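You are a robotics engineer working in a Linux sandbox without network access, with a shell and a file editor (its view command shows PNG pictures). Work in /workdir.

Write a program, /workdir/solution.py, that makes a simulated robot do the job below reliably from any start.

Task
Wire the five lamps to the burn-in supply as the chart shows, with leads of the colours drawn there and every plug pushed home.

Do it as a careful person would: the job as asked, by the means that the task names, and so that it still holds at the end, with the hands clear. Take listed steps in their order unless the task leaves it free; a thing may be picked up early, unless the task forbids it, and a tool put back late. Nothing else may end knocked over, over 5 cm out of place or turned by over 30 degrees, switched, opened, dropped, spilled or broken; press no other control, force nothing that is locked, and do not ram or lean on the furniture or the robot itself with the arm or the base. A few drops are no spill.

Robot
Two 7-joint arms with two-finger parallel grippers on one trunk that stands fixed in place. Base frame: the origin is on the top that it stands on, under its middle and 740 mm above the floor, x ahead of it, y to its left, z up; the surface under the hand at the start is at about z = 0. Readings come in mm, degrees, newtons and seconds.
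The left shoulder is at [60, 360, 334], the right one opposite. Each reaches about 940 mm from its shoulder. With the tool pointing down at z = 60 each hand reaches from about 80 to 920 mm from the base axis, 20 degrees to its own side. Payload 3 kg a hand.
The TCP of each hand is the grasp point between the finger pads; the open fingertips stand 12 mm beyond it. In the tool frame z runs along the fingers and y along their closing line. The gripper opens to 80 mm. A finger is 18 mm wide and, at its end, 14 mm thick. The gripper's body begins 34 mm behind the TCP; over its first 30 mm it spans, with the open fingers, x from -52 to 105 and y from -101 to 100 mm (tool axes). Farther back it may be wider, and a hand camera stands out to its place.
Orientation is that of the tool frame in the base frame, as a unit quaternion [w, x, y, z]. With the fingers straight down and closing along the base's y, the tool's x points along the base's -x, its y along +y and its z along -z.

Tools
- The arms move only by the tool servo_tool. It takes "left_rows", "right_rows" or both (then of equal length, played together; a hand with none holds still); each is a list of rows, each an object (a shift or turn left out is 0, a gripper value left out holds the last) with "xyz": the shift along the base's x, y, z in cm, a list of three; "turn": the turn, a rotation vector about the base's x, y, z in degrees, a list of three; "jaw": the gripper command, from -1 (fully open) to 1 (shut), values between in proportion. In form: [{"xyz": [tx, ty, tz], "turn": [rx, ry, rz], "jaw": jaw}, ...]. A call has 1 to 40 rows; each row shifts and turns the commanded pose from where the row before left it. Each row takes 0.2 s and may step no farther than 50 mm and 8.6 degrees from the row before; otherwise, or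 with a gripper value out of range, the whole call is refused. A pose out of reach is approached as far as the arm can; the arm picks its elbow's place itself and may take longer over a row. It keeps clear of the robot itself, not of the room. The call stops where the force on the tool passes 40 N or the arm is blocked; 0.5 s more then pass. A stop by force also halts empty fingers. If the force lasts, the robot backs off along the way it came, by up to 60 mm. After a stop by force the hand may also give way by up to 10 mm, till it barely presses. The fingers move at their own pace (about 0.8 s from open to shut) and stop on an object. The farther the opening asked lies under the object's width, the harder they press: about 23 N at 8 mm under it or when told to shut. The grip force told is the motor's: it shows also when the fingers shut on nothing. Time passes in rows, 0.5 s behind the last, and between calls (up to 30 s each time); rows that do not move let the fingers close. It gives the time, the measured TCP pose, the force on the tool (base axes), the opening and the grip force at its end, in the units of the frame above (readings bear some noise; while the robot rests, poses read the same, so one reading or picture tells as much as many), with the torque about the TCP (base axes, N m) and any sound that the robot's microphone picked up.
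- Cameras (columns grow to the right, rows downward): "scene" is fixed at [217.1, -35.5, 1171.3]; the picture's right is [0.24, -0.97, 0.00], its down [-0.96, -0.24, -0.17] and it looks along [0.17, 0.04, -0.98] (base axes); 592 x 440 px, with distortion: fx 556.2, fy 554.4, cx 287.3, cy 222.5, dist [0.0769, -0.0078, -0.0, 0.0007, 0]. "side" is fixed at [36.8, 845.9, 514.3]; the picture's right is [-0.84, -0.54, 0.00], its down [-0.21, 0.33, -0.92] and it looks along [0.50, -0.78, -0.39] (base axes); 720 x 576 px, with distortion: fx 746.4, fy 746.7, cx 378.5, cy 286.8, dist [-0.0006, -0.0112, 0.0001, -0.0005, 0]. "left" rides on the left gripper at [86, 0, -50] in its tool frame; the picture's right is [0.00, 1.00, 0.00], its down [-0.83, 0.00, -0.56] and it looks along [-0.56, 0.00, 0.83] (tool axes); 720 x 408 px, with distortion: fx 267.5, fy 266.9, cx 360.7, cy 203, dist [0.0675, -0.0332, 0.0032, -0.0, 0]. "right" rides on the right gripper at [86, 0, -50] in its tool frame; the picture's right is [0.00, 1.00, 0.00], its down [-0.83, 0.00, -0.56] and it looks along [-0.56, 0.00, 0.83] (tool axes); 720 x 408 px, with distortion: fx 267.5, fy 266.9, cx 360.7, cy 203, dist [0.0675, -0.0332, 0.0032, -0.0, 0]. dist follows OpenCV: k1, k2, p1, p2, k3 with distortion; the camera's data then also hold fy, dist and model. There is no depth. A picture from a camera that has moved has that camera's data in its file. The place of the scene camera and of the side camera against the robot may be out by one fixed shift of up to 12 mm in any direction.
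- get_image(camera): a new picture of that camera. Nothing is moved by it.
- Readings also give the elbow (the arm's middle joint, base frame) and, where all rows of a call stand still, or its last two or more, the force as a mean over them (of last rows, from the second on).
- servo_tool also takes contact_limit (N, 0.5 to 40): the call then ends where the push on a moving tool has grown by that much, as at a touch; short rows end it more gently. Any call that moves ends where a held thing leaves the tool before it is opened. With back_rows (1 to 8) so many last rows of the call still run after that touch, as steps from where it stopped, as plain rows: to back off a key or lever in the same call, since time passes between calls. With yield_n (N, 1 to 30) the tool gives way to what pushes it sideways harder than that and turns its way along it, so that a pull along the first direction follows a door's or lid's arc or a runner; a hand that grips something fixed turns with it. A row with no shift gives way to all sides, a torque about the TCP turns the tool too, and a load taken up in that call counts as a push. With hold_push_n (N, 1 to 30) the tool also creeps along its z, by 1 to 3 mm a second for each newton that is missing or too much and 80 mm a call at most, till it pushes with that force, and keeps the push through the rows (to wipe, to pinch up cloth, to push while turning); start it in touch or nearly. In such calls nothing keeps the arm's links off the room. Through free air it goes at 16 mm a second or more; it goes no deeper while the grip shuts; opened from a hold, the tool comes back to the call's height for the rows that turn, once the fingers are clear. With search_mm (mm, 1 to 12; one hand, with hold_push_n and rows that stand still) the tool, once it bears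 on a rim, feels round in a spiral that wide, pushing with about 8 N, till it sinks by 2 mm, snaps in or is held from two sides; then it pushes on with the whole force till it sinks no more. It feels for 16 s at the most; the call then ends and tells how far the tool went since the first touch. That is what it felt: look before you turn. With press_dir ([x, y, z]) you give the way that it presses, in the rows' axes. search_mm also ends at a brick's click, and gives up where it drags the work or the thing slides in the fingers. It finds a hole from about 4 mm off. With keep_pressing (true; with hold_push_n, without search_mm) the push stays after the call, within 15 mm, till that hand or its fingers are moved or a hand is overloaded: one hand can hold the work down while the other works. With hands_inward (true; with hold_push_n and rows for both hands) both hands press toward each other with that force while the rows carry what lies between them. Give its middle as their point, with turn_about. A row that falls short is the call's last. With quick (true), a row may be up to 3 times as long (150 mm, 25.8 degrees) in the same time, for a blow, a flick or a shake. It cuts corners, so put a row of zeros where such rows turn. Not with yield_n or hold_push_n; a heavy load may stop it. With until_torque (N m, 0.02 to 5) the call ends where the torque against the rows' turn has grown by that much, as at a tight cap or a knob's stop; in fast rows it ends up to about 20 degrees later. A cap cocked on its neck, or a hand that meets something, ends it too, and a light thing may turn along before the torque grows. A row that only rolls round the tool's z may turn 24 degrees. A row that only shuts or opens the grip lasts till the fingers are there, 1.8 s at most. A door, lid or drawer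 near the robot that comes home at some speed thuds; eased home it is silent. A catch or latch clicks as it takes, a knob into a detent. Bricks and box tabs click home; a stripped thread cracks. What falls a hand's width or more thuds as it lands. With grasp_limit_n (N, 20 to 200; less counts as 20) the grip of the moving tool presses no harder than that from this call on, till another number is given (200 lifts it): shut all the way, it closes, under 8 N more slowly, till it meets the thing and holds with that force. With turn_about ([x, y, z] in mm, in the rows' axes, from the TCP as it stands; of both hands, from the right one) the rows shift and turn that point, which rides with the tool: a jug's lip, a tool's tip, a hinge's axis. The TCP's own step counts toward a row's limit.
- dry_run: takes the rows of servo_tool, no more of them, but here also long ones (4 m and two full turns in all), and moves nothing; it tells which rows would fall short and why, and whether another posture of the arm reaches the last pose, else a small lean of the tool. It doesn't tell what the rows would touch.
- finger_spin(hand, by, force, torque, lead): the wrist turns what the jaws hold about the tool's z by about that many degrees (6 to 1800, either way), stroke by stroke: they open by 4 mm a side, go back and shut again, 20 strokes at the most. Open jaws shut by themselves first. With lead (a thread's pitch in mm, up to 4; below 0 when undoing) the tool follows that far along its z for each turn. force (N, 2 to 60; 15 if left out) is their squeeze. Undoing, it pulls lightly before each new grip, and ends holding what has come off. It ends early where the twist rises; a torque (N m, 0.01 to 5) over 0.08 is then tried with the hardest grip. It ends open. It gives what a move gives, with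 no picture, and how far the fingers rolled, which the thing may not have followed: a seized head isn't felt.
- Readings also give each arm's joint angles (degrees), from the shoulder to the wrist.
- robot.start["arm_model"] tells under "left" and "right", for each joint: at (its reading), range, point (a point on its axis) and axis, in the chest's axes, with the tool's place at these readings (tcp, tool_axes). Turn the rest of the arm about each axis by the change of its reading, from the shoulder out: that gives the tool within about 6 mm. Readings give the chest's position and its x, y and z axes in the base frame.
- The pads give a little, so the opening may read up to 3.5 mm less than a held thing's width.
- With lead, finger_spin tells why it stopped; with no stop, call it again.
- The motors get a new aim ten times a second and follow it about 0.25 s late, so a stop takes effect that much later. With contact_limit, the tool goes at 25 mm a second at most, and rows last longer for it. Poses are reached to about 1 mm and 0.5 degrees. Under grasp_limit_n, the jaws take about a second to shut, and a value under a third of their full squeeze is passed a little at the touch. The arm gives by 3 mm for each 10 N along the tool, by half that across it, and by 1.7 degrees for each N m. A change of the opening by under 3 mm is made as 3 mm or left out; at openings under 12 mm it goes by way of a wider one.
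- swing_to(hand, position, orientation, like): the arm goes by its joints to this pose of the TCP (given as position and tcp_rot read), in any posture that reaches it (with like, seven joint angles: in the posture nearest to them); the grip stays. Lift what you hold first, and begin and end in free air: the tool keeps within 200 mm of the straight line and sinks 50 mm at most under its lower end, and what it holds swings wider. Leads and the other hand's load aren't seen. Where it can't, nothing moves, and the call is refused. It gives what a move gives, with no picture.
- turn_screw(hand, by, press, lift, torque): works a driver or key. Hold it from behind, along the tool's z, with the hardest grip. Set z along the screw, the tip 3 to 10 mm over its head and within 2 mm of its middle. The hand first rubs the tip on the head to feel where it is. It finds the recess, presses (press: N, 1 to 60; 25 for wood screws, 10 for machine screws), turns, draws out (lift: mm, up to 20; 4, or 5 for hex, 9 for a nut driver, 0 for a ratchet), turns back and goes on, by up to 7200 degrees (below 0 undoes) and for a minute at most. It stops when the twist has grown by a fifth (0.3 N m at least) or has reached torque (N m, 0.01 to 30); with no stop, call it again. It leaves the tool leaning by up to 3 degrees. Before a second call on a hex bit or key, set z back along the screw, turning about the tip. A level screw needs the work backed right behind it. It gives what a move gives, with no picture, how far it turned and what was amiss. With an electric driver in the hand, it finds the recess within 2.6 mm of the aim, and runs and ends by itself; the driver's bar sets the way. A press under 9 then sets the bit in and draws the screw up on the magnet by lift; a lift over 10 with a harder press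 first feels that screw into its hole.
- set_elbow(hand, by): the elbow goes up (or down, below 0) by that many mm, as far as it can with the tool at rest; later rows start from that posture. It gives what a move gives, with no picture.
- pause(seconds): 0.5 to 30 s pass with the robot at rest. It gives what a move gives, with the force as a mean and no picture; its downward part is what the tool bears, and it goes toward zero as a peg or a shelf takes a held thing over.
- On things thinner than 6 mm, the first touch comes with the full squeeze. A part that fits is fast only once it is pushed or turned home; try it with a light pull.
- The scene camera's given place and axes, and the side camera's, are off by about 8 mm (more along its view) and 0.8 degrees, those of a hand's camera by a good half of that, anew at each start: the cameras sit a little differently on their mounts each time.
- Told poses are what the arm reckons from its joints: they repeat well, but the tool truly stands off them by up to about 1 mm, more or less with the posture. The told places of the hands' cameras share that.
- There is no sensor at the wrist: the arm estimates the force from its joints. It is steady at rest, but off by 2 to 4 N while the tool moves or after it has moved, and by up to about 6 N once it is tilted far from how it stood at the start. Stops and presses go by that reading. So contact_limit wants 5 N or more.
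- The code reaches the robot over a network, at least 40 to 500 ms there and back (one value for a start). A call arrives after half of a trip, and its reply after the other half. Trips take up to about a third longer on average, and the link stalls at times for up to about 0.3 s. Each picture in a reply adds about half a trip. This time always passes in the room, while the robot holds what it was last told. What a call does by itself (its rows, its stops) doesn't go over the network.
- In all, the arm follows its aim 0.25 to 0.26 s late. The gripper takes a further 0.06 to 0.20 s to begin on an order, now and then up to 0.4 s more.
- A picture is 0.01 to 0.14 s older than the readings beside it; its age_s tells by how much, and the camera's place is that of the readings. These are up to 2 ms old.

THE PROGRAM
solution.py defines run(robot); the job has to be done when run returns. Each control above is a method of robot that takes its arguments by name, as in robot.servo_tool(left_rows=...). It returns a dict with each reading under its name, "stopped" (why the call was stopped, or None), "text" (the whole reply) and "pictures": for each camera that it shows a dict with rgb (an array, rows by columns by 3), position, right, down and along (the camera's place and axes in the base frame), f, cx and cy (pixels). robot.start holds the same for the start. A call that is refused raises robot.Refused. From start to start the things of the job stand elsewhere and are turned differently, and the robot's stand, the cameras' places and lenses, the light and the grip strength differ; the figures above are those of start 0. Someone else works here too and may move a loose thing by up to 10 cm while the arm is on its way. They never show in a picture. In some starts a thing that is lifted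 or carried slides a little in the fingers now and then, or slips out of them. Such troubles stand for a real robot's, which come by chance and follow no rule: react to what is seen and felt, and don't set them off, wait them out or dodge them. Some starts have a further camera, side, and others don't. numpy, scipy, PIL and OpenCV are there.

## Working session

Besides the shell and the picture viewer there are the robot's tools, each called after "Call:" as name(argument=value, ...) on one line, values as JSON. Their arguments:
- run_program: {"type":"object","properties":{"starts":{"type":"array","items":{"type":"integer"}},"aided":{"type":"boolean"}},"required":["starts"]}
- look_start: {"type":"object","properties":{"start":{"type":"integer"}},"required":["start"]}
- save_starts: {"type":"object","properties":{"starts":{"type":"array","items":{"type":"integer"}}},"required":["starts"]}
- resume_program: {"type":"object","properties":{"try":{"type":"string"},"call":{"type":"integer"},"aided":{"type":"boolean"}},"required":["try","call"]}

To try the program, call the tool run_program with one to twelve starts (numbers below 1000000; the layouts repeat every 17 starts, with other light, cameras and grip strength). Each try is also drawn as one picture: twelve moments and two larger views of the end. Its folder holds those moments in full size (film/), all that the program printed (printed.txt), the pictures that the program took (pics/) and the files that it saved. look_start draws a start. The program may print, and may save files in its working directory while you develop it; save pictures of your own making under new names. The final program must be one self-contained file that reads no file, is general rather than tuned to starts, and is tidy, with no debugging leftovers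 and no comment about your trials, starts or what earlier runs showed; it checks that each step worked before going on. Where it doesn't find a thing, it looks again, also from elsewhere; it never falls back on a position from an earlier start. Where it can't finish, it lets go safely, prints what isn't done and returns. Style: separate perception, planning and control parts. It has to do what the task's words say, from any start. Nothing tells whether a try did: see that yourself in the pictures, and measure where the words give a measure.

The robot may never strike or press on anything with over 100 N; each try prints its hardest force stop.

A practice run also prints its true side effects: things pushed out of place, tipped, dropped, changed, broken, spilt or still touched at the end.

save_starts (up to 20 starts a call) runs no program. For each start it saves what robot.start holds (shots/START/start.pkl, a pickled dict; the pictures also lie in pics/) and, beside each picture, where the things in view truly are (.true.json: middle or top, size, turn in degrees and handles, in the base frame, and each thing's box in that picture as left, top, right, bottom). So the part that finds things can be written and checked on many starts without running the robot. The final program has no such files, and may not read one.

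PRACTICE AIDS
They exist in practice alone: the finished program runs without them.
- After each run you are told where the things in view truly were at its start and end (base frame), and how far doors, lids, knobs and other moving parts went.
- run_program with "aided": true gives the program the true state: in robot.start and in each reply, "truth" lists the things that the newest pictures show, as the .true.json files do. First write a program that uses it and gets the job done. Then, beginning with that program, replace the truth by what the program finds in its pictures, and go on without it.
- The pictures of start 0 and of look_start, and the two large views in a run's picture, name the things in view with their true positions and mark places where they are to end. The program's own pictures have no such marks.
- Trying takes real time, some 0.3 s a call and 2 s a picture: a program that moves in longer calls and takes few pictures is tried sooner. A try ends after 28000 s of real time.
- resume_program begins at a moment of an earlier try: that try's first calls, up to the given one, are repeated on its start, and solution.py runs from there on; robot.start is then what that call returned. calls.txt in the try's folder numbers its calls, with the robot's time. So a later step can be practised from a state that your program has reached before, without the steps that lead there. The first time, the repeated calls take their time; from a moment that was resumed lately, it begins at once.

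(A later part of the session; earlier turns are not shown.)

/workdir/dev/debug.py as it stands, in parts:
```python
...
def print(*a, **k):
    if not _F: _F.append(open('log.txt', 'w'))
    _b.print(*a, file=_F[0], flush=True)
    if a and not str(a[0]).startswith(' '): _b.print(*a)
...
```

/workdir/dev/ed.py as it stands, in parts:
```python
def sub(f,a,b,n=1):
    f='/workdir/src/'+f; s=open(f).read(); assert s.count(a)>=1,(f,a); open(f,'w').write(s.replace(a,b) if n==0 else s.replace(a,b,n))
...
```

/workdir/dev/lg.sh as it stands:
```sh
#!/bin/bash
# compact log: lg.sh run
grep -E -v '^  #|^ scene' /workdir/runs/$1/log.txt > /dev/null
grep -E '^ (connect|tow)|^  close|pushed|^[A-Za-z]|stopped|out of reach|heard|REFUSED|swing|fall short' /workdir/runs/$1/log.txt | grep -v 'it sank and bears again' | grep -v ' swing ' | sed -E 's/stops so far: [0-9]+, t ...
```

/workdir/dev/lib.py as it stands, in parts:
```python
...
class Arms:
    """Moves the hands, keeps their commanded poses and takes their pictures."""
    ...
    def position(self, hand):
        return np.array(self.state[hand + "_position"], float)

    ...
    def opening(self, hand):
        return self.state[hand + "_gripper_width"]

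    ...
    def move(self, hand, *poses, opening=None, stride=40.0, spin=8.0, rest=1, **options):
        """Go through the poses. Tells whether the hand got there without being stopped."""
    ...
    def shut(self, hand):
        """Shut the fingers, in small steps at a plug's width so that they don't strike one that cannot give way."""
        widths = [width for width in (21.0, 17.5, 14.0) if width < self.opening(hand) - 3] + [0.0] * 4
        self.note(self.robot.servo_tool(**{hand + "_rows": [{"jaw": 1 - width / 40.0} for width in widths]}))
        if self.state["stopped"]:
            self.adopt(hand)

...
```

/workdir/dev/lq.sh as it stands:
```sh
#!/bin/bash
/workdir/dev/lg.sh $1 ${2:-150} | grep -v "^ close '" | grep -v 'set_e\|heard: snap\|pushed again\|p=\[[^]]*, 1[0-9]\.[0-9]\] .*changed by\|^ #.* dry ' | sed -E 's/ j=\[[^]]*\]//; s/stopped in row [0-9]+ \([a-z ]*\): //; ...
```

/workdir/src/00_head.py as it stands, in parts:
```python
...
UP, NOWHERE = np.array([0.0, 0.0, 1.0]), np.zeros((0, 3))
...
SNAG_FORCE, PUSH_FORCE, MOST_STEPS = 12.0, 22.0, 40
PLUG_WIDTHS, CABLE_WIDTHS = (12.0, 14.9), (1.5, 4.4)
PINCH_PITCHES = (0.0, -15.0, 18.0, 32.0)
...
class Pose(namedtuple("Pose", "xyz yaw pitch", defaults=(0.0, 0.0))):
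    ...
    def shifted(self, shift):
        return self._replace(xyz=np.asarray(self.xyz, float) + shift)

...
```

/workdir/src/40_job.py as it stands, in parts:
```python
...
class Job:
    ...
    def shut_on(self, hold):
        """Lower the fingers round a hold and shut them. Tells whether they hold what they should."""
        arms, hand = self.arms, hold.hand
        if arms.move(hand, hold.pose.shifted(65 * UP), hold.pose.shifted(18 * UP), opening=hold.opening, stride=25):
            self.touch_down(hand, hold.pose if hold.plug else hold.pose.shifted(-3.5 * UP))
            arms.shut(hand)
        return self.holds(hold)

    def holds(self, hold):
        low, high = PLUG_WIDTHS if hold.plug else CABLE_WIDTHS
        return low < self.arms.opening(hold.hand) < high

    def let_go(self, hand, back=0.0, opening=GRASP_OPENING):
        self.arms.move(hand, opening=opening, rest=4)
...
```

View /workdir/v/a.png

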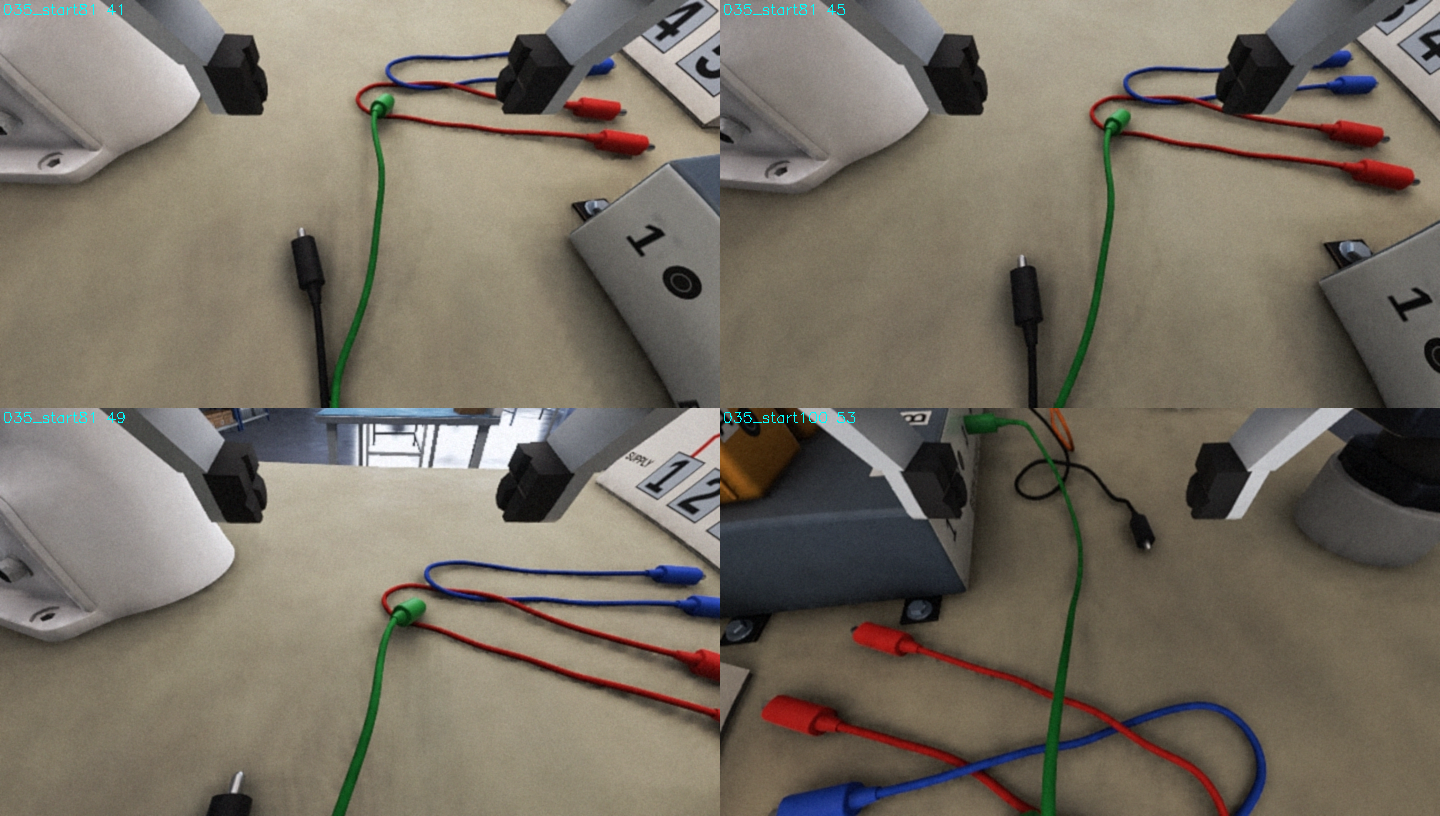

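```bash
cd /workdir; cl(){ sed -E 's/head pan, tilt: \[[^]]*\]//; s/stops so far: [0-9]+, the hardest at [0-9]+ N//; s/([0-9]\.[0-9])[0-9]+/\1/g; s/stopped in row [0-9]+ \([a-z ]*\): //'; }; grep -B32 -A8 "FAILED push" runs/035_start94/log.txt | grep -v STOPPED | cl | cut -c1-220; echo; grep -B14 -A3 "FAILED push" runs/035_start100/log.txt | grep -v STOPPED | cl | cut -c1-220; echo;  grep -B26 -A3 "FAILED lay" runs/035_start106/log.txt | grep -v STOPPED | cl | cut -c1-160 | uniq -f2
```

```text
 connect Hold(colour='orange', hand='right', pose=Pose(xyz=array([177.8,  -3.8,  14.5]), yaw=57.1, pitch=0.0), opening=28.0, cost=1.3, place=array([178.9,  -2.1,   7. ]), yaw=57.1, plug=Plug(colour='orange', xyz=array([1
  #111 servo r t=451 p=[176.7, -3.8, 110.2] F=[1.1, 1.1, 0.2] w=79.8 j=[-11, -39, 96, 155, 66, 43, -30]
  #112 image right shot29
  close Hold(colour='orange', hand='right', pose=Pose(xyz=array([180.6,  -0.9,  14.5]), yaw=54.5, pitch=0.0), opening=28.0, cost=1.0, place=array([181.7,   0.7,   7. ]), yaw=54.5, plug=Plug(colour='orange', xyz=array([18
  #113 servo r t=454 p=[179.7, -1.3, 32.6] F=[1.1, 1.6, 0.4] w=27.8 j=[-36, -36, 124, 150, 78, 30, -37]
  #114 servo r t=456 p=[180.3, -1.5, 21.3] F=[-0.8, -0.2, 0.2] w=27.8 j=[-40, -37, 128, 149, 79, 29, -38]
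  #115 servo r t=459 p=[180.1, -1.6, 15.2] F=[0.7, 0.7, -0.4] w=27.8 j=[-42, -37, 130, 148, 80, 28, -39]
  #116 servo r t=461 p=[180.1, -1.8, 15.2] F=[0.9, 0.4, -0.3] w=14.3 j=[-42, -37, 130, 149, 80, 28, -39]
  #117 image right shot30
  #118 servo r t=479 p=[367.5, -215.0, 164.9] F=[-0.8, 0.6, 0.2] w=14.3 j=[-30, -33, 65, 164, 48, 42, -8]
  #119 servo r t=483 p=[367.7, -215.6, 105.5] F=[0.5, 1.4, 1.7] w=14.3 j=[-48, -17, 85, 164, 46, 24, -7]
  #120 image right shot31
  #121 servo r t=486 p=[379.6, -215.1, 105.3] F=[-0.1, 1.1, -0.8] w=14.3 j=[-53, -16, 88, 162, 44, 24, -6]
  #122 servo r t=504 p=[391.1, -215.0, 98.1] F=[-6.4, 1.1, -4.0] w=13.8 j=[-66, -14, 98, 161, 39, 22, -4] the right tool went since the first touch: [3.7, 0.3, -6.3]
  #123 servo r t=506 p=[392.3, -214.8, 97.5] F=[-21.5, 3.7, 0.3] w=13.8 j=[-67, -14, 100, 160, 39, 22, -4]
   pushed again 0
  #124 servo r t=508 p=[394.0, -215.0, 95.0] F=[-17.1, 1.7, -4.9] w=13.5 j=[-71, -12, 107, 163, 43, 11, -6]
   pushed again -7
  #125 servo r t=511 p=[395.7, -215.0, 93.1] F=[-22.8, 1.1, -5.8] w=13.5 j=[-92, -10, 132, 165, 52, -3, -12]
   pushed again -14
  #126 servo r t=514 p=[396.7, -215.0, 91.6] F=[-23.5, 1.8, -1.4] w=13.5 j=[-127, -9, 165, 169, 36, -18, 3]
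   pushed again -21
  #127 servo r t=519 p=[398.3, -215.2, 96.7] F=[-22.6, 3.3, -6.7] w=13.3 j=[-70, -15, 103, 159, 40, 23, -5]
   pushed again 0
  #128 servo r t=521 p=[396.8, -214.9, 97.9] F=[-20.4, 1.2, -5.3] w=13.3 j=[-73, -16, 102, 156, 37, 31, -5]
   pushed again 7
REGRIP
  #129 servo r t=523 p=[396.7, -214.9, 97.8] F=[1.0, 0.6, -0.5] w=22.4 j=[-73, -16, 102, 156, 38, 31, -5]
  #130 servo r t=525 p=[393.9, -215.2, 109.3] F=[0.4, 0.8, 0.1] w=22.4 j=[-58, -15, 90, 160, 39, 25, -4]
  #131 servo r t=528 p=[394.0, -215.3, 109.2] F=[0.7, 1.9, -0.1] w=0.0 j=[-58, -15, 90, 160, 39, 24, -4]
   pushed orange right [-0.2 -0.4  3.7] 0
  #132 servo r t=529 p=[369.0, -215.2, 109.3] F=[1.3, 0.7, 0.0] w=0.0 j=[-46, -17, 82, 164, 43, 25, -5]
FAILED push orange
  #133 dry every row is in reach
 landing Pose(xyz=array([209.5, -54.3,   7. ]), yaw=90.1, pitch=0.0)
FAILED aside orange
  #134 servo r t=532 p=[369.1, -215.2, 109.3] F=[1.3, 0.7, 0.0] w=28.1 j=[-46, -17, 82, 164, 43, 25, -5]
  #135 servo r t=534 p=[368.1, -215.1, 169.3] F=[0.8, 0.0, -0.3] w=28.1 j=[-29, -32, 63, 163, 45, 43, -6]
  #136 servo r t=537 p=[270.4, -149.5, 380.4] F=[1.7, 1.6, 0.0] w=80.1 j=[-18, -48, 41, 140, 32, 106, 7]
  #137 image right shot32
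  #138 servo r t=541 p=[379.7, -499.3, 379.9] F=[0.9, 2.2, -0.8] w=80.1 j=[-19, -42, 4, 152, -18, 65, -99]

 scene [('green', 438.0, -471.0, 21, 0.9, 67), ('red', 375.0, 62.0, -26, 0.9, 67), ('green', 444.0, -430.0, 7, 0.9, 67), ('blue', 379.0, 191.0, 6, 0.9, 67), ('black', 194.0, 38.0, 92, 0.8, 31), ('red', 406.0, 103.0, -22,
  #122 dry every row is in reach
 connect Hold(colour='orange', hand='right', pose=Pose(xyz=array([223.4,   3.1,  14.5]), yaw=95.2, pitch=0.0), opening=78.0, cost=5.2, place=array([248.1,   7.4,   7. ]), yaw=95.2, plug=Plug(colour='orange', xyz=array([2
  #123 servo r t=455 p=[222.7, 3.3, 110.3] F=[-2.2, -0.7, 1.6] w=80.1 j=[-26, -26, 101, 153, 51, 33, -66] 
  #124 image right shot36
  close Hold(colour='orange', hand='right', pose=Pose(xyz=array([222.2,   1.8,  14.5]), yaw=94.9, pitch=0.0), opening=78.0, cost=4.9, place=array([246.9,   5.9,   7. ]), yaw=94.9, plug=Plug(colour='orange', xyz=array([24
  #125 servo r t=457 p=[222.1, 1.5, 32.9] F=[-1.4, 0.6, 0.7] w=80.1 j=[-50, -33, 129, 148, 70, 27, -79] 
  #126 servo r t=459 p=[222.0, 1.5, 21.1] F=[-1.1, -0.8, 1.0] w=80.1 j=[-52, -35, 132, 147, 74, 27, -81] 
  #127 servo r t=461 p=[221.7, 1.8, 15.5] F=[-1.8, 1.0, 0.5] w=80.1 j=[-52, -36, 133, 146, 75, 27, -82] 
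  #128 servo r t=464 p=[221.8, 1.9, 15.0] F=[-0.9, 0.6, 0.8] w=13.0 j=[-52, -36, 133, 146, 75, 27, -82] 
  #129 image right shot37
  #130 servo r t=481 p=[367.4, -215.6, 166.6] F=[-1.8, -0.3, 0.0] w=13.0 j=[-35, -40, 71, 162, 54, 48, -13] 
  #131 servo r t=484 p=[367.1, -214.5, 115.2] F=[-2.4, 0.5, -0.1] w=14.8 j=[-47, -30, 86, 162, 59, 36, -15]   the force on the tool passed its limit at 40 N (the readings are from after the stop); the commanded pose is n
FAILED push orange
  #132 dry every row is in reach
 landing Pose(xyz=array([210.6, -52.7,   7. ]), yaw=89.8, pitch=0.0)
  #133 servo r t=497 p=[211.0, -52.3, 33.5] F=[-0.5, -0.5, 0.8] w=14.8 j=[-48, -28, 129, 156, 75, 22, -79]  

   pushed orange right [2.2 0.5 0.1] 1
  #226 servo r t=796 p=[444.8, -114.2, 105.6] F=[-0.4, 1.0, -1.8] w=27.9 j=[-85, -22, 122, 143, 38, 32, 6]
  #227 servo r t=798 p=[429.7, -114.3, 165.5] F=[-1.2, 0.2, 0.1] w=27.9 j=[-54, -9, 90, 147, 17, 36, 21]
  #228 servo r t=800 p=[320.7, -49.7, 379.9] F=[-1.8, 1.0, -1.4] w=79.6 j=[-21, -28, 54, 125, 32, 97, 22]
  #229 image right shot56
  #230 servo r t=804 p=[430.7, -399.2, 380.1] F=[1.6, -0.2, -1.5] w=79.6 j=[-17, -35, 18, 145, -11, 68, -88]
  #231 image right shot57
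  #232 swing r t=807 p=[170.4, -769.6, 559.8] F=[-1.3, 0.6, 0.1] w=79.6 j=[-72, -22, -2, 108, -1, 94, -44]
  #233 servo l t=812 p=[430.3, 301.0, 380.3] F=[-1.9, 1.4, 1.1] w=80.0 j=[-23, -37, 35, 141, 0, 72, -84]
  #234 image left shot58
  #235 swing l t=815 p=[170.1, 770.1, 560.4] F=[0.7, -0.1, -0.7] w=80.0 j=[-72, -22, -2, 108, -1, 94, -44]
 scene [('black', 164.0, 151.0, 103, 0.9, 64), ('green', 483.0, -311.0, 58, 0.9, 67), ('green', 469.0, -286.0, 59, 0.8, 67)]
  #236 dry every row is in reach
 tow Hold(colour='green', hand='right', pose=Pose(xyz=array([ 426. , -400.6,   13. ]), yaw=53.4, pitch=0.0), opening=28.0, cost=2.0, place=array([ 426. , -400.6
  #237 servo r t=824 p=[425.7, -401.3, 109.7] F=[-0.8, -0.7, 0.3] w=79.6 j=[-38, -2, 32, 162, 3, 20, -62]
  #238 image right shot59
  close Hold(colour='green', hand='right', pose=Pose(xyz=array([ 426.3, -402.1,   13. ]), yaw=53.2, pitch=0.0), opening=28.0, cost=1.0, place=array([ 426.3, -40
  #239 servo r t=826 p=[426.2, -402.0, 30.9] F=[-0.4, -0.7, -0.7] w=27.6 j=[-29, 18, 14, 157, -36, 7, -34]
  #240 servo r t=827 p=[425.1, -402.6, 16.0] F=[-0.1, 0.3, 0.9] w=27.6 j=[-25, 21, 9, 156, -39, 5, -30]
  #241 servo r t=830 p=[425.8, -402.9, 12.6] F=[-0.8, -0.2, 1.9] w=27.6 j=[-24, 22, 8, 155, -40, 4, -30] the force on the tool changed by as much as was asked; 
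  #242 servo r t=831 p=[426.0, -403.0, 13.5] F=[-0.9, 0.0, 0.4] w=27.6 j=[-24, 21, 8, 156, -40, 5, -30]
  #243 servo r t=833 p=[426.0, -403.0, 13.4] F=[-0.9, 0.0, 0.6] w=2.7 j=[-24, 21, 8, 155, -40, 5, -30]
  #244 dry every row is in reach
 landing Pose(xyz=array([ 500., -400.,    7.]), yaw=0, pitch=0.0)
  #245 servo r t=861 p=[301.9, -399.3, 336.8] F=[-1.0, -0.2, -0.2] w=1.3 j=[-45, -69, 29, 164, 27, 83, -37]
FAILED lay green
  #246 servo r t=863 p=[301.9, -399.3, 336.7] F=[-0.9, -0.2, 0.1] w=28.3 j=[-45, -69, 29, 164, 27, 83, -37]
  #247 servo r t=865 p=[301.6, -399.4, 396.8] F=[-0.6, 1.3, -0.1] w=28.3 j=[-47, -68, 25, 155, 23, 91, -37]
  #248 servo r t=868 p=[320.6, -49.1, 380.3] F=[0.5, 0.7, -0.5] w=80.0 j=[-43, -51, 63, 122, 47, 112, 6]
```

```bash
cd /workdir; cat > /tmp/e3.py <<'E'
exec(open('/workdir/dev/ed.py').read())
sub('00_head.py','(12.0, 14.9), (1.5, 4.4)','(12.0, 14.9), (0.7, 4.4)')
sub('40_job.py','''        """Lower the fingers round a hold and shut them. Tells whether they hold what they should."""''','''        """Lower the fingers round a hold and shut them; for a cable, which may arch, also higher up.

        Tells whether they hold what they should.
        """''')
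sub('40_job.py','''            arms.shut(hand)
        return self.holds(hold)''','''            arms.shut(hand)
        for _ in range(3):
            if not hold.plug and arms.opening(hand) < CABLE_WIDTHS[0]:
                print(" higher")
                arms.move(hand, opening=hold.opening, rest=3)
                arms.move(hand, arms.aim[hand].shifted(16 * UP))
                arms.shut(hand)
        return self.holds(hold)''')
E
python3 /tmp/e3.py; cat > dev/x_slip.py <<'E'


# ---- test hook: lets the held thing fall at random places ----
_plain_move = Arms.move
_RNG = []
def _slippy(self, hand, *poses, **options):
    if not _RNG: _RNG.append(np.random.default_rng(int(abs(self.robot.start["left_position"][0] * 10) + self.robot.start["pictures"]["left"]["rgb"].sum() % 1000))); _RNG.append(0)
    rng = _RNG[0]
    if options.get("contact_limit") == SNAG_FORCE and _RNG[1] < 3 and rng.random() < 0.16:
        steps = self.steps(hand, poses, 40.0, 8.0); k = rng.integers(len(steps)); _RNG[1] += 1
        if not _plain_move(self, hand, *[pose for _, pose in steps[:k + 1]], **options): return False
        print("SLIP", np.round(self.position(hand)), self.opening(hand))
        _plain_move(self, hand, opening=30, rest=5); _plain_move(self, hand, opening=0, rest=4)
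        self.state = {**self.state, "stopped": "a held thing left the tool"}
        return False
    return _plain_move(self, hand, *poses, **options)
Arms.move = _slippy
E
dev/build.sh dev/x_slip.py dev/debug.py
```

```text
(no output)
```

Call:
run_program(starts=[107,108,109,110,111,112,113,114,115,117], aided=true)

```text
start 107: the program ran to its end; ended at 1924 s after 510 calls; force stops 0; side effects: none; picture: runs/036_start107/film.png
truly, at the start (base frame, mm): red lead middle [237.0, 158.0, 3.0]; red plug middle [337.0, 224.0, 7.0], turned -67.0 degrees; red plug middle [354.0, 184.0, 7.0], turned -67.0 degrees; blue lead middle [280.0, 302.0, 3.0]; blue plug middle [399.0, 314.0, 7.0], turned -95.0 degrees; blue plug middle [396.0, 270.0, 7.0], turned -95.0 degrees; green lead middle [325.0, -279.0, 3.0]; green plug middle [447.0, -266.0, 7.0], turned -106.0 degrees; green plug middle [435.0, -308.0, 7.0], turned -107.0 degrees; black lead middle [293.0, 432.0, 3.0]; black plug middle [413.0, 443.0, 7.0], turned -95.0 degrees; black plug middle [409.0, 400.0, 7.0], turned -95.0 degrees; orange lead middle [306.0, -379.0, 3.0]; orange plug middle [426.0, -387.0, 7.0], turned -104.0 degrees; orange plug middle [415.0, -430.0, 7.0], turned -104.0 degrees; wiring chart middle [597.0, 272.0, 133.0], turned -82.0 degrees
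truly, at the end (base frame, mm): red lead middle [276.0, -7.0, 40.0]; red plug middle [316.0, 80.0, 40.0], turned 96.0 degrees; red plug middle [396.0, 15.0, 98.0], turned -90.0 degrees; blue lead middle [271.0, 78.0, 38.0]; blue plug middle [396.0, 80.0, 98.0], turned 90.0 degrees; blue plug middle [316.0, 15.0, 40.0], turned -91.0 degrees; green lead middle [278.0, -133.0, 56.0]; green plug middle [315.0, -50.0, 40.0], turned -90.0 degrees; green plug middle [396.0, -180.0, 98.0], turned 90.0 degrees; black lead middle [267.0, -41.0, 40.0]; black plug middle [316.0, -115.0, 40.0], turned -90.0 degrees; black plug middle [396.0, -50.0, 98.0], turned 90.0 degrees; orange lead middle [298.0, -199.0, 38.0]; orange plug middle [316.0, -180.0, 40.0], turned -90.0 degrees; orange plug middle [396.0, -115.0, 98.0], turned 90.0 degrees
SLIP [317.  -7. 441.] 12.9
FAILED carry red
SLIP [290.  80.  78.] 12.9
FAILED push red
FAILED aside red
SLIP [288. -49.  49.] 12.9
FAILED push green
FAILED aside green
FAILED carry green
inspect 0 [1.0, 1.0, 1.0, 1.0, 0.99, 1.0, 1.0, 1.0, 1.0, 0.49]
done in 18
real time 1311 cpu 56

start 108: the program ran to its end; ended at 1740 s after 530 calls; force stops 0; side effects: none; picture: runs/036_start108/film.png
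truly, at the start (base frame, mm): red lead middle [341.0, 216.0, 3.0]; red plug middle [464.0, 216.0, 7.0], turned -108.0 degrees; red plug middle [450.0, 174.0, 7.0], turned -108.0 degrees; blue lead middle [251.0, 250.0, 3.0]; blue plug middle [371.0, 256.0, 7.0], turned -98.0 degrees; blue plug middle [365.0, 212.0, 7.0], turned -98.0 degrees; green lead middle [307.0, -332.0, 3.0]; green plug middle [416.0, -281.0, 7.0], turned -76.0 degrees; green plug middle [426.0, -324.0, 7.0], turned -76.0 degrees; black lead middle [293.0, 391.0, 3.0]; black plug middle [404.0, 439.0, 7.0], turned -77.0 degrees; black plug middle [413.0, 396.0, 7.0], turned -77.0 degrees; orange lead middle [347.0, -446.0, 3.0]; orange plug middle [452.0, -386.0, 7.0], turned -70.0 degrees; orange plug middle [466.0, -427.0, 7.0], turned -70.0 degrees; wiring chart middle [670.0, 373.0, 133.0], turned -95.0 degrees
truly, at the end (base frame, mm): red lead middle [311.0, 42.0, 68.0]; red plug middle [366.0, 80.0, 40.0], turned -90.0 degrees; red plug middle [446.0, 15.0, 98.0], turned 90.0 degrees; blue lead middle [320.0, 96.0, 48.0]; blue plug middle [366.0, 15.0, 40.0], turned -91.0 degrees; blue plug middle [446.0, 80.0, 98.0], turned 90.0 degrees; green lead middle [337.0, -73.0, 58.0]; green plug middle [446.0, -180.0, 98.0], turned -90.0 degrees; green plug middle [364.0, -50.0, 40.0], turned -90.0 degrees; black lead middle [330.0, -45.0, 46.0]; black plug middle [366.0, -115.0, 40.0], turned -91.0 degrees; black plug middle [446.0, -50.0, 98.0], turned -87.0 degrees; orange lead middle [349.0, -187.0, 42.0]; orange plug middle [366.0, -180.0, 41.0], turned 90.0 degrees; orange plug middle [446.0, -115.0, 98.0], turned -90.0 degrees
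SLIP [291. 181. 339.] 13.0
FAILED carry black
SLIP [368. -20. 441.] 12.7
FAILED carry green
SLIP [ 452. -386.  363.] 13.0
FAILED carry orange
UNPLUG ('red', 'lamp')
inspect 0 [1.0, 0.99, 1.0, 1.0, 1.0, 0.73, 1.0, 1.0, 1.0, 0.53]
done in 18
real time 1547 cpu 72

start 109: the program ran to its end; ended at 1340 s after 409 calls; force stops 0; side effects: none; picture: runs/036_start109/film.png
truly, at the start (base frame, mm): red lead middle [410.0, 177.0, 3.0]; red plug middle [514.0, 222.0, 7.0], turned -64.0 degrees; red plug middle [533.0, 183.0, 7.0], turned -64.0 degrees; blue lead middle [268.0, 258.0, 3.0]; blue plug middle [382.0, 296.0, 7.0], turned -82.0 degrees; blue plug middle [388.0, 252.0, 7.0], turned -82.0 degrees; green lead middle [349.0, -257.0, 3.0]; green plug middle [469.0, -269.0, 7.0], turned -106.0 degrees; green plug middle [457.0, -311.0, 7.0], turned -106.0 degrees; black lead middle [285.0, 352.0, 3.0]; black plug middle [402.0, 380.0, 7.0], turned -87.0 degrees; black plug middle [404.0, 337.0, 7.0], turned -87.0 degrees; orange lead middle [427.0, -369.0, 3.0]; orange plug middle [537.0, -319.0, 7.0], turned -76.0 degrees; orange plug middle [547.0, -362.0, 7.0], turned -76.0 degrees; wiring chart middle [712.0, 343.0, 133.0], turned -90.0 degrees
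truly, at the end (base frame, mm): red lead middle [304.0, 31.0, 36.0]; red plug middle [366.0, 80.0, 40.0], turned -90.0 degrees; red plug middle [446.0, 15.0, 98.0], turned -90.0 degrees; blue lead middle [330.0, 78.0, 44.0]; blue plug middle [446.0, 80.0, 98.0], turned 90.0 degrees; blue plug middle [366.0, 15.0, 40.0], turned -90.0 degrees; green lead middle [317.0, -159.0, 41.0]; green plug middle [366.0, -50.0, 40.0], turned -89.0 degrees; green plug middle [446.0, -180.0, 98.0], turned -90.0 degrees; black lead middle [310.0, -40.0, 51.0]; black plug middle [366.0, -115.0, 40.0], turned -91.0 degrees; black plug middle [446.0, -50.0, 98.0], turned 90.0 degrees; orange lead middle [350.0, -197.0, 37.0]; orange plug middle [366.0, -180.0, 40.0], turned -90.0 degrees; orange plug middle [446.0, -115.0, 98.0], turned 23.0 degrees
SLIP [ 489. -507.  441.] 13.1
FAILED carry orange
inspect 0 [1.0, 0.83, 1.0, 1.0, 1.0, 1.0, 0.53, 1.0, 1.0, 1.0]
done in 14
real time 947 cpu 40

start 110: the program ran to its end; ended at 1609 s after 437 calls; force stops 1, the hardest at 40 N; side effects: none; picture: runs/036_start110/film.png
truly, at the start (base frame, mm): red lead middle [228.0, 96.0, 3.0]; red plug middle [306.0, 187.0, 7.0], turned -51.0 degrees; red plug middle [334.0, 153.0, 7.0], turned -51.0 degrees; blue lead middle [297.0, 226.0, 3.0]; blue plug middle [395.0, 296.0, 7.0], turned -65.0 degrees; blue plug middle [413.0, 256.0, 7.0], turned -65.0 degrees; green lead middle [459.0, -267.0, 3.0]; green plug middle [583.0, -268.0, 7.0], turned -122.0 degrees; green plug middle [560.0, -306.0, 7.0], turned -122.0 degrees; black lead middle [263.0, 437.0, 3.0]; black plug middle [380.0, 406.0, 7.0], turned -116.0 degrees; black plug middle [361.0, 366.0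, 7.0], turned -116.0 degrees; orange lead middle [323.0, -461.0, 3.0]; orange plug middle [430.0, -407.0, 7.0], turned -74.0 degrees; orange plug middle [443.0, -449.0, 7.0], turned -74.0 degrees; wiring chart middle [689.0, 354.0, 133.0], turned -97.0 degrees
truly, at the end (base frame, mm): red lead middle [314.0, 23.0, 38.0]; red plug middle [446.0, 15.0, 98.0], turned -93.0 degrees; red plug middle [366.0, 80.0, 40.0], turned 90.0 degrees; blue lead middle [320.0, 87.0, 37.0]; blue plug middle [446.0, 80.0, 98.0], turned 90.0 degrees; blue plug middle [365.0, 15.0, 39.0], turned -90.0 degrees; green lead middle [320.0, -134.0, 38.0]; green plug middle [446.0, -180.0, 98.0], turned -90.0 degrees; green plug middle [366.0, -50.0, 40.0], turned -90.0 degrees; black lead middle [324.0, -131.0, 54.0]; black plug middle [446.0, -50.0, 98.0], turned -90.0 degrees; black plug middle [365.0, -115.0, 40.0], turned 90.0 degrees; orange lead middle [353.0, -201.0, 37.0]; orange plug middle [366.0, -180.0, 40.0], turned -90.0 degrees; orange plug middle [446.0, -115.0, 98.0], turned 90.0 degrees
SLIP [314. -11. 192.] 13.3
FAILED carry black
SLIP [ 508. -472.  344.] 13.1
FAILED carry orange
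SLIP [302.  50. 298.] 13.4
FAILED carry orange
inspect 0 [1.0, 1.0, 1.0, 1.0, 1.0, 0.6, 1.0, 1.0, 1.0, 0.49]
done in 15
real time 1135 cpu 39

start 111: the program ran to its end; ended at 1626 s after 506 calls; force stops 0; side effects: none; picture: runs/036_start111/film.png
truly, at the start (base frame, mm): red lead middle [311.0, 131.0, 3.0]; red plug middle [429.0, 106.0, 7.0], turned -112.0 degrees; red plug middle [412.0, 66.0, 7.0], turned -112.0 degrees; blue lead middle [253.0, 204.0, 3.0]; blue plug middle [369.0, 231.0, 7.0], turned -87.0 degrees; blue plug middle [372.0, 188.0, 7.0], turned -90.0 degrees; green lead middle [429.0, -466.0, 3.0]; green plug middle [525.0, -466.0, 7.0], turned -68.0 degrees; green plug middle [542.0, -506.0, 7.0], turned -68.0 degrees; black lead middle [252.0, 275.0, 3.0]; black plug middle [366.0, 314.0, 7.0], turned -82.0 degrees; black plug middle [372.0, 270.0, 7.0], turned -82.0 degrees; orange lead middle [329.0, -526.0, 3.0]; orange plug middle [444.0, -489.0, 7.0], turned -83.0 degrees; orange plug middle [449.0, -533.0, 7.0], turned -83.0 degrees; wiring chart middle [636.0, 228.0, 133.0], turned -81.0 degrees
truly, at the end (base frame, mm): red lead middle [297.0, -2.0, 40.0]; red plug middle [315.0, -20.0, 40.0], turned 90.0 degrees; red plug middle [396.0, -85.0, 97.0], turned 90.0 degrees; blue lead middle [262.0, -19.0, 38.0]; blue plug middle [396.0, -20.0, 98.0], turned 92.0 degrees; blue plug middle [316.0, -85.0, 40.0], turned -90.0 degrees; green lead middle [271.0, -239.0, 55.0]; green plug middle [316.0, -150.0, 40.0], turned -89.0 degrees; green plug middle [396.0, -280.0, 98.0], turned 90.0 degrees; black lead middle [271.0, -141.0, 32.0]; black plug middle [316.0, -215.0, 40.0], turned -90.0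 degrees; black plug middle [396.0, -150.0, 98.0], turned 90.0 degrees; orange lead middle [342.0, -245.0, 76.0]; orange plug middle [316.0, -280.0, 40.0], turned -90.0 degrees; orange plug middle [396.0, -215.0, 98.0], turned 90.0 degrees
SLIP [252.   2. 461.] 13.3
FAILED carry orange
MISSED orange True
SLIP [215. -42.  91.] 13.3
FAILED carry orange
MISSED orange False
FAILED lay orange
SLIP [331. 335. 407.] 2.7
FAILED lay red
inspect 0 [1.0, 1.0, 1.0, 1.0, 1.0, 0.73, 1.0, 1.0, 1.0, 1.0]
done in 18
real time 1145 cpu 60

start 112: the program ran to its end; ended at 1159 s after 354 calls; force stops 0; side effects: none; picture: runs/036_start112/film.png
truly, at the start (base frame, mm): red lead middle [407.0, 241.0, 3.0]; red plug middle [520.0, 290.0, 7.0], turned -87.0 degrees; red plug middle [522.0, 246.0, 7.0], turned -87.0 degrees; blue lead middle [280.0, 275.0, 4.0]; blue plug middle [387.0, 329.0, 7.0], turned -70.0 degrees; blue plug middle [400.0, 288.0, 7.0], turned -74.0 degrees; green lead middle [463.0, -309.0, 3.0]; green plug middle [582.0, -328.0, 7.0], turned -110.0 degrees; green plug middle [567.0, -370.0, 7.0], turned -110.0 degrees; black lead middle [340.0, 352.0, 3.0]; black plug middle [433.0, 428.0, 7.0], turned -61.0 degrees; black plug middle [455.0, 390.0, 7.0], turned -61.0 degrees; orange lead middle [374.0, -275.0, 4.0]; orange plug middle [491.0, -314.0, 7.0], turned -128.0 degrees; orange plug middle [464.0, -348.0, 7.0], turned -128.0 degrees; wiring chart middle [692.0, 317.0, 133.0], turned -96.0 degrees
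truly, at the end (base frame, mm): red lead middle [348.0, 91.0, 38.0]; red plug middle [446.0, 15.0, 98.0], turned 90.0 degrees; red plug middle [366.0, 80.0, 40.0], turned -89.0 degrees; blue lead middle [319.0, 82.0, 34.0]; blue plug middle [446.0, 80.0, 98.0], turned 90.0 degrees; blue plug middle [366.0, 15.0, 40.0], turned -91.0 degrees; green lead middle [309.0, -147.0, 34.0]; green plug middle [366.0, -50.0, 40.0], turned -90.0 degrees; green plug middle [445.0, -180.0, 97.0], turned -92.0 degrees; black lead middle [321.0, -41.0, 32.0]; black plug middle [366.0, -115.0, 40.0], turned -90.0 degrees; black plug middle [446.0, -50.0, 98.0], turned 90.0 degrees; orange lead middle [325.0, -107.0, 48.0]; orange plug middle [445.0, -115.0, 97.0], turned 90.0 degrees; orange plug middle [366.0, -180.0, 40.0], turned -90.0 degrees
SLIP [360. 140. 256.] 12.9
FAILED carry green
inspect 0 [0.99, 1.0, 1.0, 1.0, 0.1, 1.0, 1.0, 1.0, 1.0, 0.58]
done in 11
real time 830 cpu 24

start 113: the program ran to its end; ended at 3651 s after 1113 calls; force stops 2, the hardest at 65 N; side effects: none; picture: runs/036_start113/film.png
truly, at the start (base frame, mm): red lead middle [257.0, 167.0, 4.0]; red plug middle [360.0, 226.0, 7.0], turned -74.0 degrees; red plug middle [373.0, 184.0, 7.0], turned -74.0 degrees; blue lead middle [168.0, 155.0, 3.0]; blue plug middle [279.0, 199.0, 7.0], turned -79.0 degrees; blue plug middle [288.0, 156.0, 7.0], turned -79.0 degrees; green lead middle [314.0, -265.0, 4.0]; green plug middle [421.0, -290.0, 7.0], turned -123.0 degrees; green plug middle [420.0, -336.0, 7.0], turned -119.0 degrees; black lead middle [355.0, 253.0, 3.0]; black plug middle [448.0, 278.0, 7.0], turned -53.0 degrees; black plug middle [475.0, 243.0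, 7.0], turned -53.0 degrees; orange lead middle [372.0, -308.0, 3.0]; orange plug middle [483.0, -355.0, 7.0], turned -124.0 degrees; orange plug middle [458.0, -391.0, 7.0], turned -123.0 degrees; wiring chart middle [636.0, 306.0, 133.0], turned -86.0 degrees
truly, at the end (base frame, mm): red lead middle [256.0, 162.0, 5.0]; red plug middle [354.0, 225.0, 7.0], turned -74.0 degrees; red plug middle [373.0, 184.0, 7.0], turned -74.0 degrees; blue lead middle [172.0, 144.0, 3.0]; blue plug middle [280.0, 198.0, 7.0], turned -78.0 degrees; blue plug middle [290.0, 152.0, 7.0], turned -58.0 degrees; green lead middle [227.0, -172.0, 18.0]; green plug middle [316.0, -50.0, 40.0], turned -90.0 degrees; green plug middle [301.0, -295.0, 7.0], turned -155.0 degrees; black lead middle [335.0, -261.0, 25.0]; black plug middle [316.0, -115.0, 40.0], turned 90.0 degrees; black plug middle [367.0, -360.0, 8.0], turned -117.0 degrees; orange lead middle [268.0, -123.0, 35.0]; orange plug middle [316.0, -180.0, 39.0], turned -90.0 degrees; orange plug middle [394.0, -115.0, 97.0], turned 101.0 degrees
SLIP [ 414. -374.  247.] 13.2
FAILED carry green
SLIP [ 356. -100.  163.] 13.2
FAILED carry orange
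SLIP [ 370. -180.  105.] 13.2
FAILED push green
FAILED aside green
FAILED lay green
inspect 1 [1.0, 0.88, 0.4]
UNPLUG ('black', 'lamp')
MISSED orange False
UNPLUG ('orange', 'supply')
MISSED orange False
MISSED orange False
UNPLUG ('orange', 'supply')
REGRIP
FAILED push orange
REGRIP
FAILED push green
FAILED aside green
REGRIP
FAILED push green
UNPLUG ('green', 'lamp')
UNPLUG ('black', 'supply')
MISSED black False
MISSED black False
FAILED lay black
inspect 1 [1.0, 1.0, 1.0, 0.95]
MISSED black False
MISSED black True
Not done: too many attempts failed. Leads not known to be wired: red green blue black
real time 2346 cpu 147

start 114: the program ran to its end; ended at 1804 s after 514 calls; force stops 0; side effects: none; picture: runs/036_start114/film.png
truly, at the start (base frame, mm): red lead middle [253.0, 232.0, 3.0]; red plug middle [365.0, 189.0, 7.0], turned -122.0 degrees; red plug middle [342.0, 151.0, 7.0], turned -122.0 degrees; blue lead middle [357.0, 241.0, 3.0]; blue plug middle [469.0, 232.0, 7.0], turned -91.0 degrees; blue plug middle [468.0, 188.0, 7.0], turned -91.0 degrees; green lead middle [482.0, -444.0, 3.0]; green plug middle [574.0, -367.0, 7.0], turned -60.0 degrees; green plug middle [595.0, -405.0, 7.0], turned -60.0 degrees; black lead middle [363.0, 465.0, 3.0]; black plug middle [470.0, 411.0, 7.0], turned -127.0 degrees; black plug middle [444.0, 376.0, 7.0], turned -127.0 degrees; orange lead middle [296.0, -419.0, 3.0]; orange plug middle [414.0, -391.0, 7.0], turned -87.0 degrees; orange plug middle [416.0, -435.0, 7.0], turned -87.0 degrees; wiring chart middle [679.0, 313.0, 133.0], turned -91.0 degrees
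truly, at the end (base frame, mm): red lead middle [349.0, 101.0, 43.0]; red plug middle [366.0, 80.0, 40.0], turned -93.0 degrees; red plug middle [446.0, 15.0, 98.0], turned 90.0 degrees; blue lead middle [315.0, 86.0, 56.0]; blue plug middle [366.0, 15.0, 40.0], turned -91.0 degrees; blue plug middle [446.0, 80.0, 98.0], turned 90.0 degrees; green lead middle [320.0, -142.0, 48.0]; green plug middle [446.0, -180.0, 98.0], turned 164.0 degrees; green plug middle [366.0, -50.0, 40.0], turned -90.0 degrees; black lead middle [319.0, -41.0, 34.0]; black plug middle [366.0, -115.0, 40.0], turned -90.0 degrees; black plug middle [446.0, -50.0, 98.0], turned 90.0 degrees; orange lead middle [349.0, -200.0, 41.0]; orange plug middle [366.0, -180.0, 40.0], turned -86.0 degrees; orange plug middle [446.0, -115.0, 98.0], turned 90.0 degrees
SLIP [405.   1. 163.] 13.0
FAILED carry red
UNPLUG ('blue', 'lamp')
UNPLUG ('red', 'supply')
SLIP [ 337. -180.   79.] 12.9
FAILED push orange
FAILED aside orange
SLIP [ 338. -246.  252.] 2.2
FAILED lay orange
inspect 0 [1.0, 1.0, 1.0, 1.0, 0.99, 0.96, 1.0, 1.0, 1.0, 0.49]
done in 17
real time 1217 cpu 46

start 115: the program ran to its end; ended at 2384 s after 736 calls; force stops 3, the hardest at 42 N; side effects: none; picture: runs/036_start115/film.png
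truly, at the start (base frame, mm): red lead middle [357.0, 307.0, 4.0]; red plug middle [470.0, 280.0, 7.0], turned -114.0 degrees; red plug middle [462.0, 240.0, 7.0], turned -114.0 degrees; blue lead middle [394.0, 365.0, 4.0]; blue plug middle [514.0, 383.0, 7.0], turned -92.0 degrees; blue plug middle [509.0, 340.0, 7.0], turned -94.0 degrees; green lead middle [443.0, -277.0, 3.0]; green plug middle [542.0, -209.0, 7.0], turned -66.0 degrees; green plug middle [559.0, -249.0, 7.0], turned -66.0 degrees; black lead middle [262.0, 425.0, 3.0]; black plug middle [370.0, 479.0, 7.0], turned -74.0 degrees; black plug middle [382.0, 436.0, 7.0], turned -74.0 degrees; orange lead middle [440.0, -384.0, 3.0]; orange plug middle [543.0, -322.0, 7.0], turned -70.0 degrees; orange plug middle [559.0, -364.0, 7.0], turned -70.0 degrees; wiring chart middle [671.0, 449.0, 133.0], turned -96.0 degrees
truly, at the end (base frame, mm): red lead middle [333.0, 128.0, 40.0]; red plug middle [446.0, 65.0, 98.0], turned -90.0 degrees; red plug middle [366.0, 130.0, 40.0], turned 90.0 degrees; blue lead middle [318.0, 137.0, 71.0]; blue plug middle [446.0, 130.0, 98.0], turned -147.0 degrees; blue plug middle [366.0, 65.0, 40.0], turned -90.0 degrees; green lead middle [312.0, -69.0, 45.0]; green plug middle [365.0, 0.0, 41.0], turned 90.0 degrees; green plug middle [446.0, -130.0, 98.0], turned 90.0 degrees; black lead middle [343.0, -79.0, 72.0]; black plug middle [366.0, -65.0, 40.0], turned -90.0 degrees; black plug middle [446.0, 0.0, 98.0], turned 91.0 degrees; orange lead middle [388.0, -148.0, 62.0]; orange plug middle [366.0, -130.0, 40.0], turned -91.0 degrees; orange plug middle [445.0, -65.0, 97.0], turned -90.0 degrees
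SLIP [ 401. -100.  163.] 14.1
FAILED carry orange
UNPLUG ('orange', 'supply')
FAILED aside orange
inspect 1 [0.99, 1.0]
FAILED lay orange
FAILED lay orange
inspect 1 [0.96]
SLIP [385. -84. 172.] 12.9
FAILED carry green
SLIP [ 363. -148.  159.] 12.9
FAILED carry green
UNPLUG ('black', 'lamp')
UNPLUG ('green', 'supply')
inspect 0 [0.99, 0.47, 1.0, 1.0, 1.0, 0.46, 1.0, 1.0, 1.0, 1.0]
done in 26
real time 1551 cpu 71

start 117: the program ran to its end; ended at 3874 s after 1173 calls; force stops 1, the hardest at 52 N; side effects: none; picture: runs/036_start117/film.png
truly, at the start (base frame, mm): red lead middle [282.0, 126.0, 4.0]; red plug middle [406.0, 101.0, 7.0], turned -113.0 degrees; red plug middle [374.0, 59.0, 7.0], turned -107.0 degrees; blue lead middle [262.0, 157.0, 3.0]; blue plug middle [378.0, 189.0, 7.0], turned -86.0 degrees; blue plug middle [381.0, 144.0, 7.0], turned -87.0 degrees; green lead middle [386.0, -461.0, 4.0]; green plug middle [493.0, -421.0, 7.0], turned -73.0 degrees; green plug middle [506.0, -463.0, 7.0], turned -73.0 degrees; black lead middle [288.0, 360.0, 3.0]; black plug middle [408.0, 356.0, 7.0], turned -103.0 degrees; black plug middle [398.0, 313.0, 7.0], turned -103.0 degrees; orange lead middle [305.0, -431.0, 3.0]; orange plug middle [425.0, -434.0, 7.0], turned -102.0 degrees; orange plug middle [416.0, -477.0, 7.0], turned -102.0 degrees; wiring chart middle [553.0, 274.0, 133.0], turned -93.0 degrees
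truly, at the end (base frame, mm): red lead middle [267.0, -88.0, 49.0]; red plug middle [396.0, -85.0, 98.0], turned 90.0 degrees; red plug middle [316.0, -20.0, 40.0], turned 90.0 degrees; blue lead middle [269.0, -9.0, 37.0]; blue plug middle [316.0, -85.0, 40.0], turned -90.0 degrees; blue plug middle [396.0, -20.0, 98.0], turned 90.0 degrees; green lead middle [275.0, -245.0, 56.0]; green plug middle [395.0, -280.0, 97.0], turned -91.0 degrees; green plug middle [316.0, -150.0, 40.0], turned -89.0 degrees; black lead middle [413.0, 539.0, 18.0]; black plug middle [428.0, 444.0, 8.0], turned -135.0 degrees; black plug middle [396.0, 446.0, 7.0], turned 63.0 degrees; orange lead middle [215.0, -261.0, 16.0]; orange plug middle [165.0, -123.0, 16.0], turned -178.0 degrees; orange plug middle [315.0, -280.0, 39.0], turned -104.0 degrees
UNPLUG ('green', 'lamp')
FAILED aside green
UNPLUG ('black', 'supply')
FAILED aside black
UNPLUG ('orange', 'lamp')
inspect 2 [0.0, 1.0, 1.0, 1.0]
UNPLUG ('black', 'supply')
SLIP [470. 438. 510.] 12.8
FAILED aside black
MISSED black False
MISSED black False
MISSED black False
FAILED lay black
MISSED black False
MISSED black False
MISSED black False
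MISSED black False
MISSED black False
ANEW
SLIP [294.  28. 340.] 13.2
FAILED carry orange
MISSED black False
MISSED black False
MISSED black False
MISSED black False
MISSED black False
MISSED black True
MISSED black False
UNPLUG ('orange', 'supply')
ANEW
MISSED black False
MISSED black False
Not done: too many attempts failed. Leads not known to be wired: orange black
real time 2283 cpu 282
```

```bash
cd /workdir; sed -i 's/| sed -E .s\/stops so far/| sed -E "s\/head pan, tilt: \\[[^]]*\\]\/\/" | sed -E '"'"'s\/stops so far/' dev/lg.sh; dev/lq.sh 036_start117 150 | grep -v STOPPED | cut -c1-160 | head -75
```

```text
 connect 'black', 'left', [405.3, 353.9, 14.5], yaw=-12.7), cost=0.5, yaw=-12.7) supply [216.5 64. 7. ]
 pushed black left [2. 0.6 0.5] 1
 tow 'orange', 'right', [ 356.4, -464.5, 14.7], yaw=174.5, pitch=-15.0), cost=2.7, yaw=534.5, ahead=-49.0)
 connect 'orange', 'left', [361.3, 284.6, 14.5], yaw=3.9), cost=0.9, yaw=3.9) supply [232.5 53.8 7. ]
 pushed orange left [-0.8 0.8 1.2] 1
 connect 'orange', 'right', [218.7, -2.9, 14.5], yaw=95.9), opening=78.0, cost=5.1, yaw=95.9) lamp None
 pushed orange right [-3.1 -1.2 -6.7] 1
 #141 servo r t=523 p=[380.8, -216.5, 254.5] w=80.0 right hand out of reach, approached as far as the arm can: 
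 #142 servo r t=524 p=[380.4, -216.4, 255.4] w=80.0 right hand out of reach, approached as far as the arm can: 
 connect 'green', 'right', [ 441.6, -470.4, 14.5], yaw=19.1), cost=0.4, yaw=19.1) supply [291.2 189.1 7. ]
 pushed green right [1.9 0.1 0.4] 1
 connect 'green', 'right', [309.1, 194.8, 14.5], yaw=118.7), cost=3.4, yaw=118.7) lamp None
 pushed green right [ 4.3 -0. -1.1] 1
UNPLUG ('green', 'lamp')
 #225 servo l t=824 p=[364.3, -280.5, 104.0] w=13.0 heard: pop
FAILED aside green
 pushed green left [-7.6 -0.7 -0.5] 0
 pushed green left [-3.3 0.5 -0.9] 1
UNPLUG ('black', 'supply')
 #268 servo l t=947 p=[283.6, -214.4, 47.8] w=12.8 heard: pop
 #270 servo l t=958 p=[336.6, -180.8, 246.5] w=12.8 the force on the tool changed by as
FAILED aside black
 pushed black left [-5. 1.3 1.3] 1
 #279 servo l t=988 p=[269.7, -150.7, 380.0] w=79.6 heard: pop, pop
 #281 servo l t=992 p=[379.8, 199.7, 380.2] w=79.6 heard: thud
UNPLUG ('orange', 'lamp')
inspect 2 [0.0, 1.0, 1.0, 1.0]
UNPLUG ('black', 'supply')
 #367 servo l t=1205 p=[285.7, -216.2, 47.8] w=12.8 heard: pop
SLIP [470. 438. 510.] 12.8
 #370 servo l t=1257 p=[470.2, 437.7, 509.9] w=29.8 heard: thud, thud
FAILED aside black
 connect 'black', 'left', [395. , 445.9, 14.5], yaw=-22.3), cost=4.8, yaw=-22.3) supply [122.2 -46.7 7. ]
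 close None
MISSED black False
 connect 'black', 'left', [418.7, 435.6, 14.5], yaw=-10.6), cost=1.1, yaw=-10.6) supply [122.2 -46.7 7. ]
 close None
MISSED black False
 tow 'black', 'left', [418.2, 435.7, 14.5], yaw=-10.1), cost=4.1, yaw=-10.1)
 close None
MISSED black False
 tow 'black', 'left', [432. , 575.8, 13. ], yaw=-141.3), opening=52.0, cost=5.0, yaw=242.6, ahead=133.0)
 #458 servo l t=1487 p=[414.8, 583.1, 44.3] w=0.0 the held thing left the tool; the com
FAILED lay black
 tow 'black', 'left', [411.4, 566.1, 14.7], yaw=59.8, pitch=-15.0), opening=60.0, cost=5.8, yaw=419.8, ahead=-121.0)
MISSED black False
 tow 'black', 'left', [398.7, 546.5, 14.7], yaw=55.0, pitch=-15.0), opening=44.0, cost=6.6, yaw=415.0, ahead=-109.0)
MISSED black False
 tow 'black', 'left', [427.4, 584.1, 14.9], yaw=-134.6, pitch=18.0), opening=64.0, cost=7.1, yaw=237.3, ahead=145.0)
MISSED black False
 tow 'black', 'left', [356.2, 504.2, 14.9], yaw=43.1, pitch=18.0), opening=79, cost=7.4, yaw=427.1, ahead=-55.0)
MISSED black False
 tow 'black', 'left', [393.6, 446.2, 14.5], yaw=-25.5), cost=7.1, yaw=-25.5)
MISSED black False
ANEW
 tow 'orange', 'left', [188.9, -54.3, 13. ], yaw=-90.8), cost=2.3, yaw=269.1, ahead=139.0)
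 connect 'orange', 'left', [231.2, 77.9, 14.5], yaw=-217.6), cost=2.2, yaw=142.3) supply [232.5 53.8 7. ]
SLIP [294. 28. 340.] 13.2
 #654 servo l t=2106 p=[293.8, 28.0, 339.7] w=30.4 heard: thud
FAILED carry orange
 tow 'orange', 'right', [226.1, 32.2, 14.5], yaw=79.5), cost=1.2, yaw=79.5)
 connect 'orange', 'left', [232. , -7. , 14.5], yaw=-150.3), opening=78.0, cost=2.7, yaw=-150.3) supply [121.7 13. 7. ]
 pushed orange left [ 1.5 0.6 -2. ] 1
 tow 'black', 'left', [412.3, 552.5, 13. ], yaw=-125.5), cost=6.1, yaw=234.4, ahead=127.0)
MISSED black False
 tow 'black', 'left', [356.9, 505.9, 13. ], yaw=44.0), opening=79, cost=7.3, yaw=428.0, ahead=-55.0)
MISSED black False
 tow 'black', 'left', [415.8, 573. , 13. ], yaw=-120.0), opening=44.0, cost=7.1, yaw=239.9, ahead=151.0)
MISSED black False
 tow 'black', 'left', [393.1, 446.3, 14.5], yaw=-25.9), cost=7.3, yaw=-25.9)
MISSED black False
 tow 'black', 'left', [399. , 546.1, 14.7], yaw=53.4, pitch=-15.0), opening=44.0, cost=7.2, yaw=413.4, ahead=-109.0)
MISSED black False
 tow 'red', 'left', [313.7, 95.6, 13. ], yaw=-205.3), cost=1.7, yaw=514.6, ahead=-67.0)
 tow 'black', 'right', [ 756.5, -681.1, 14.9], yaw=88.0, pitch=18.0), cost=5.3, yaw=88.0, ahead=60.0)
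```

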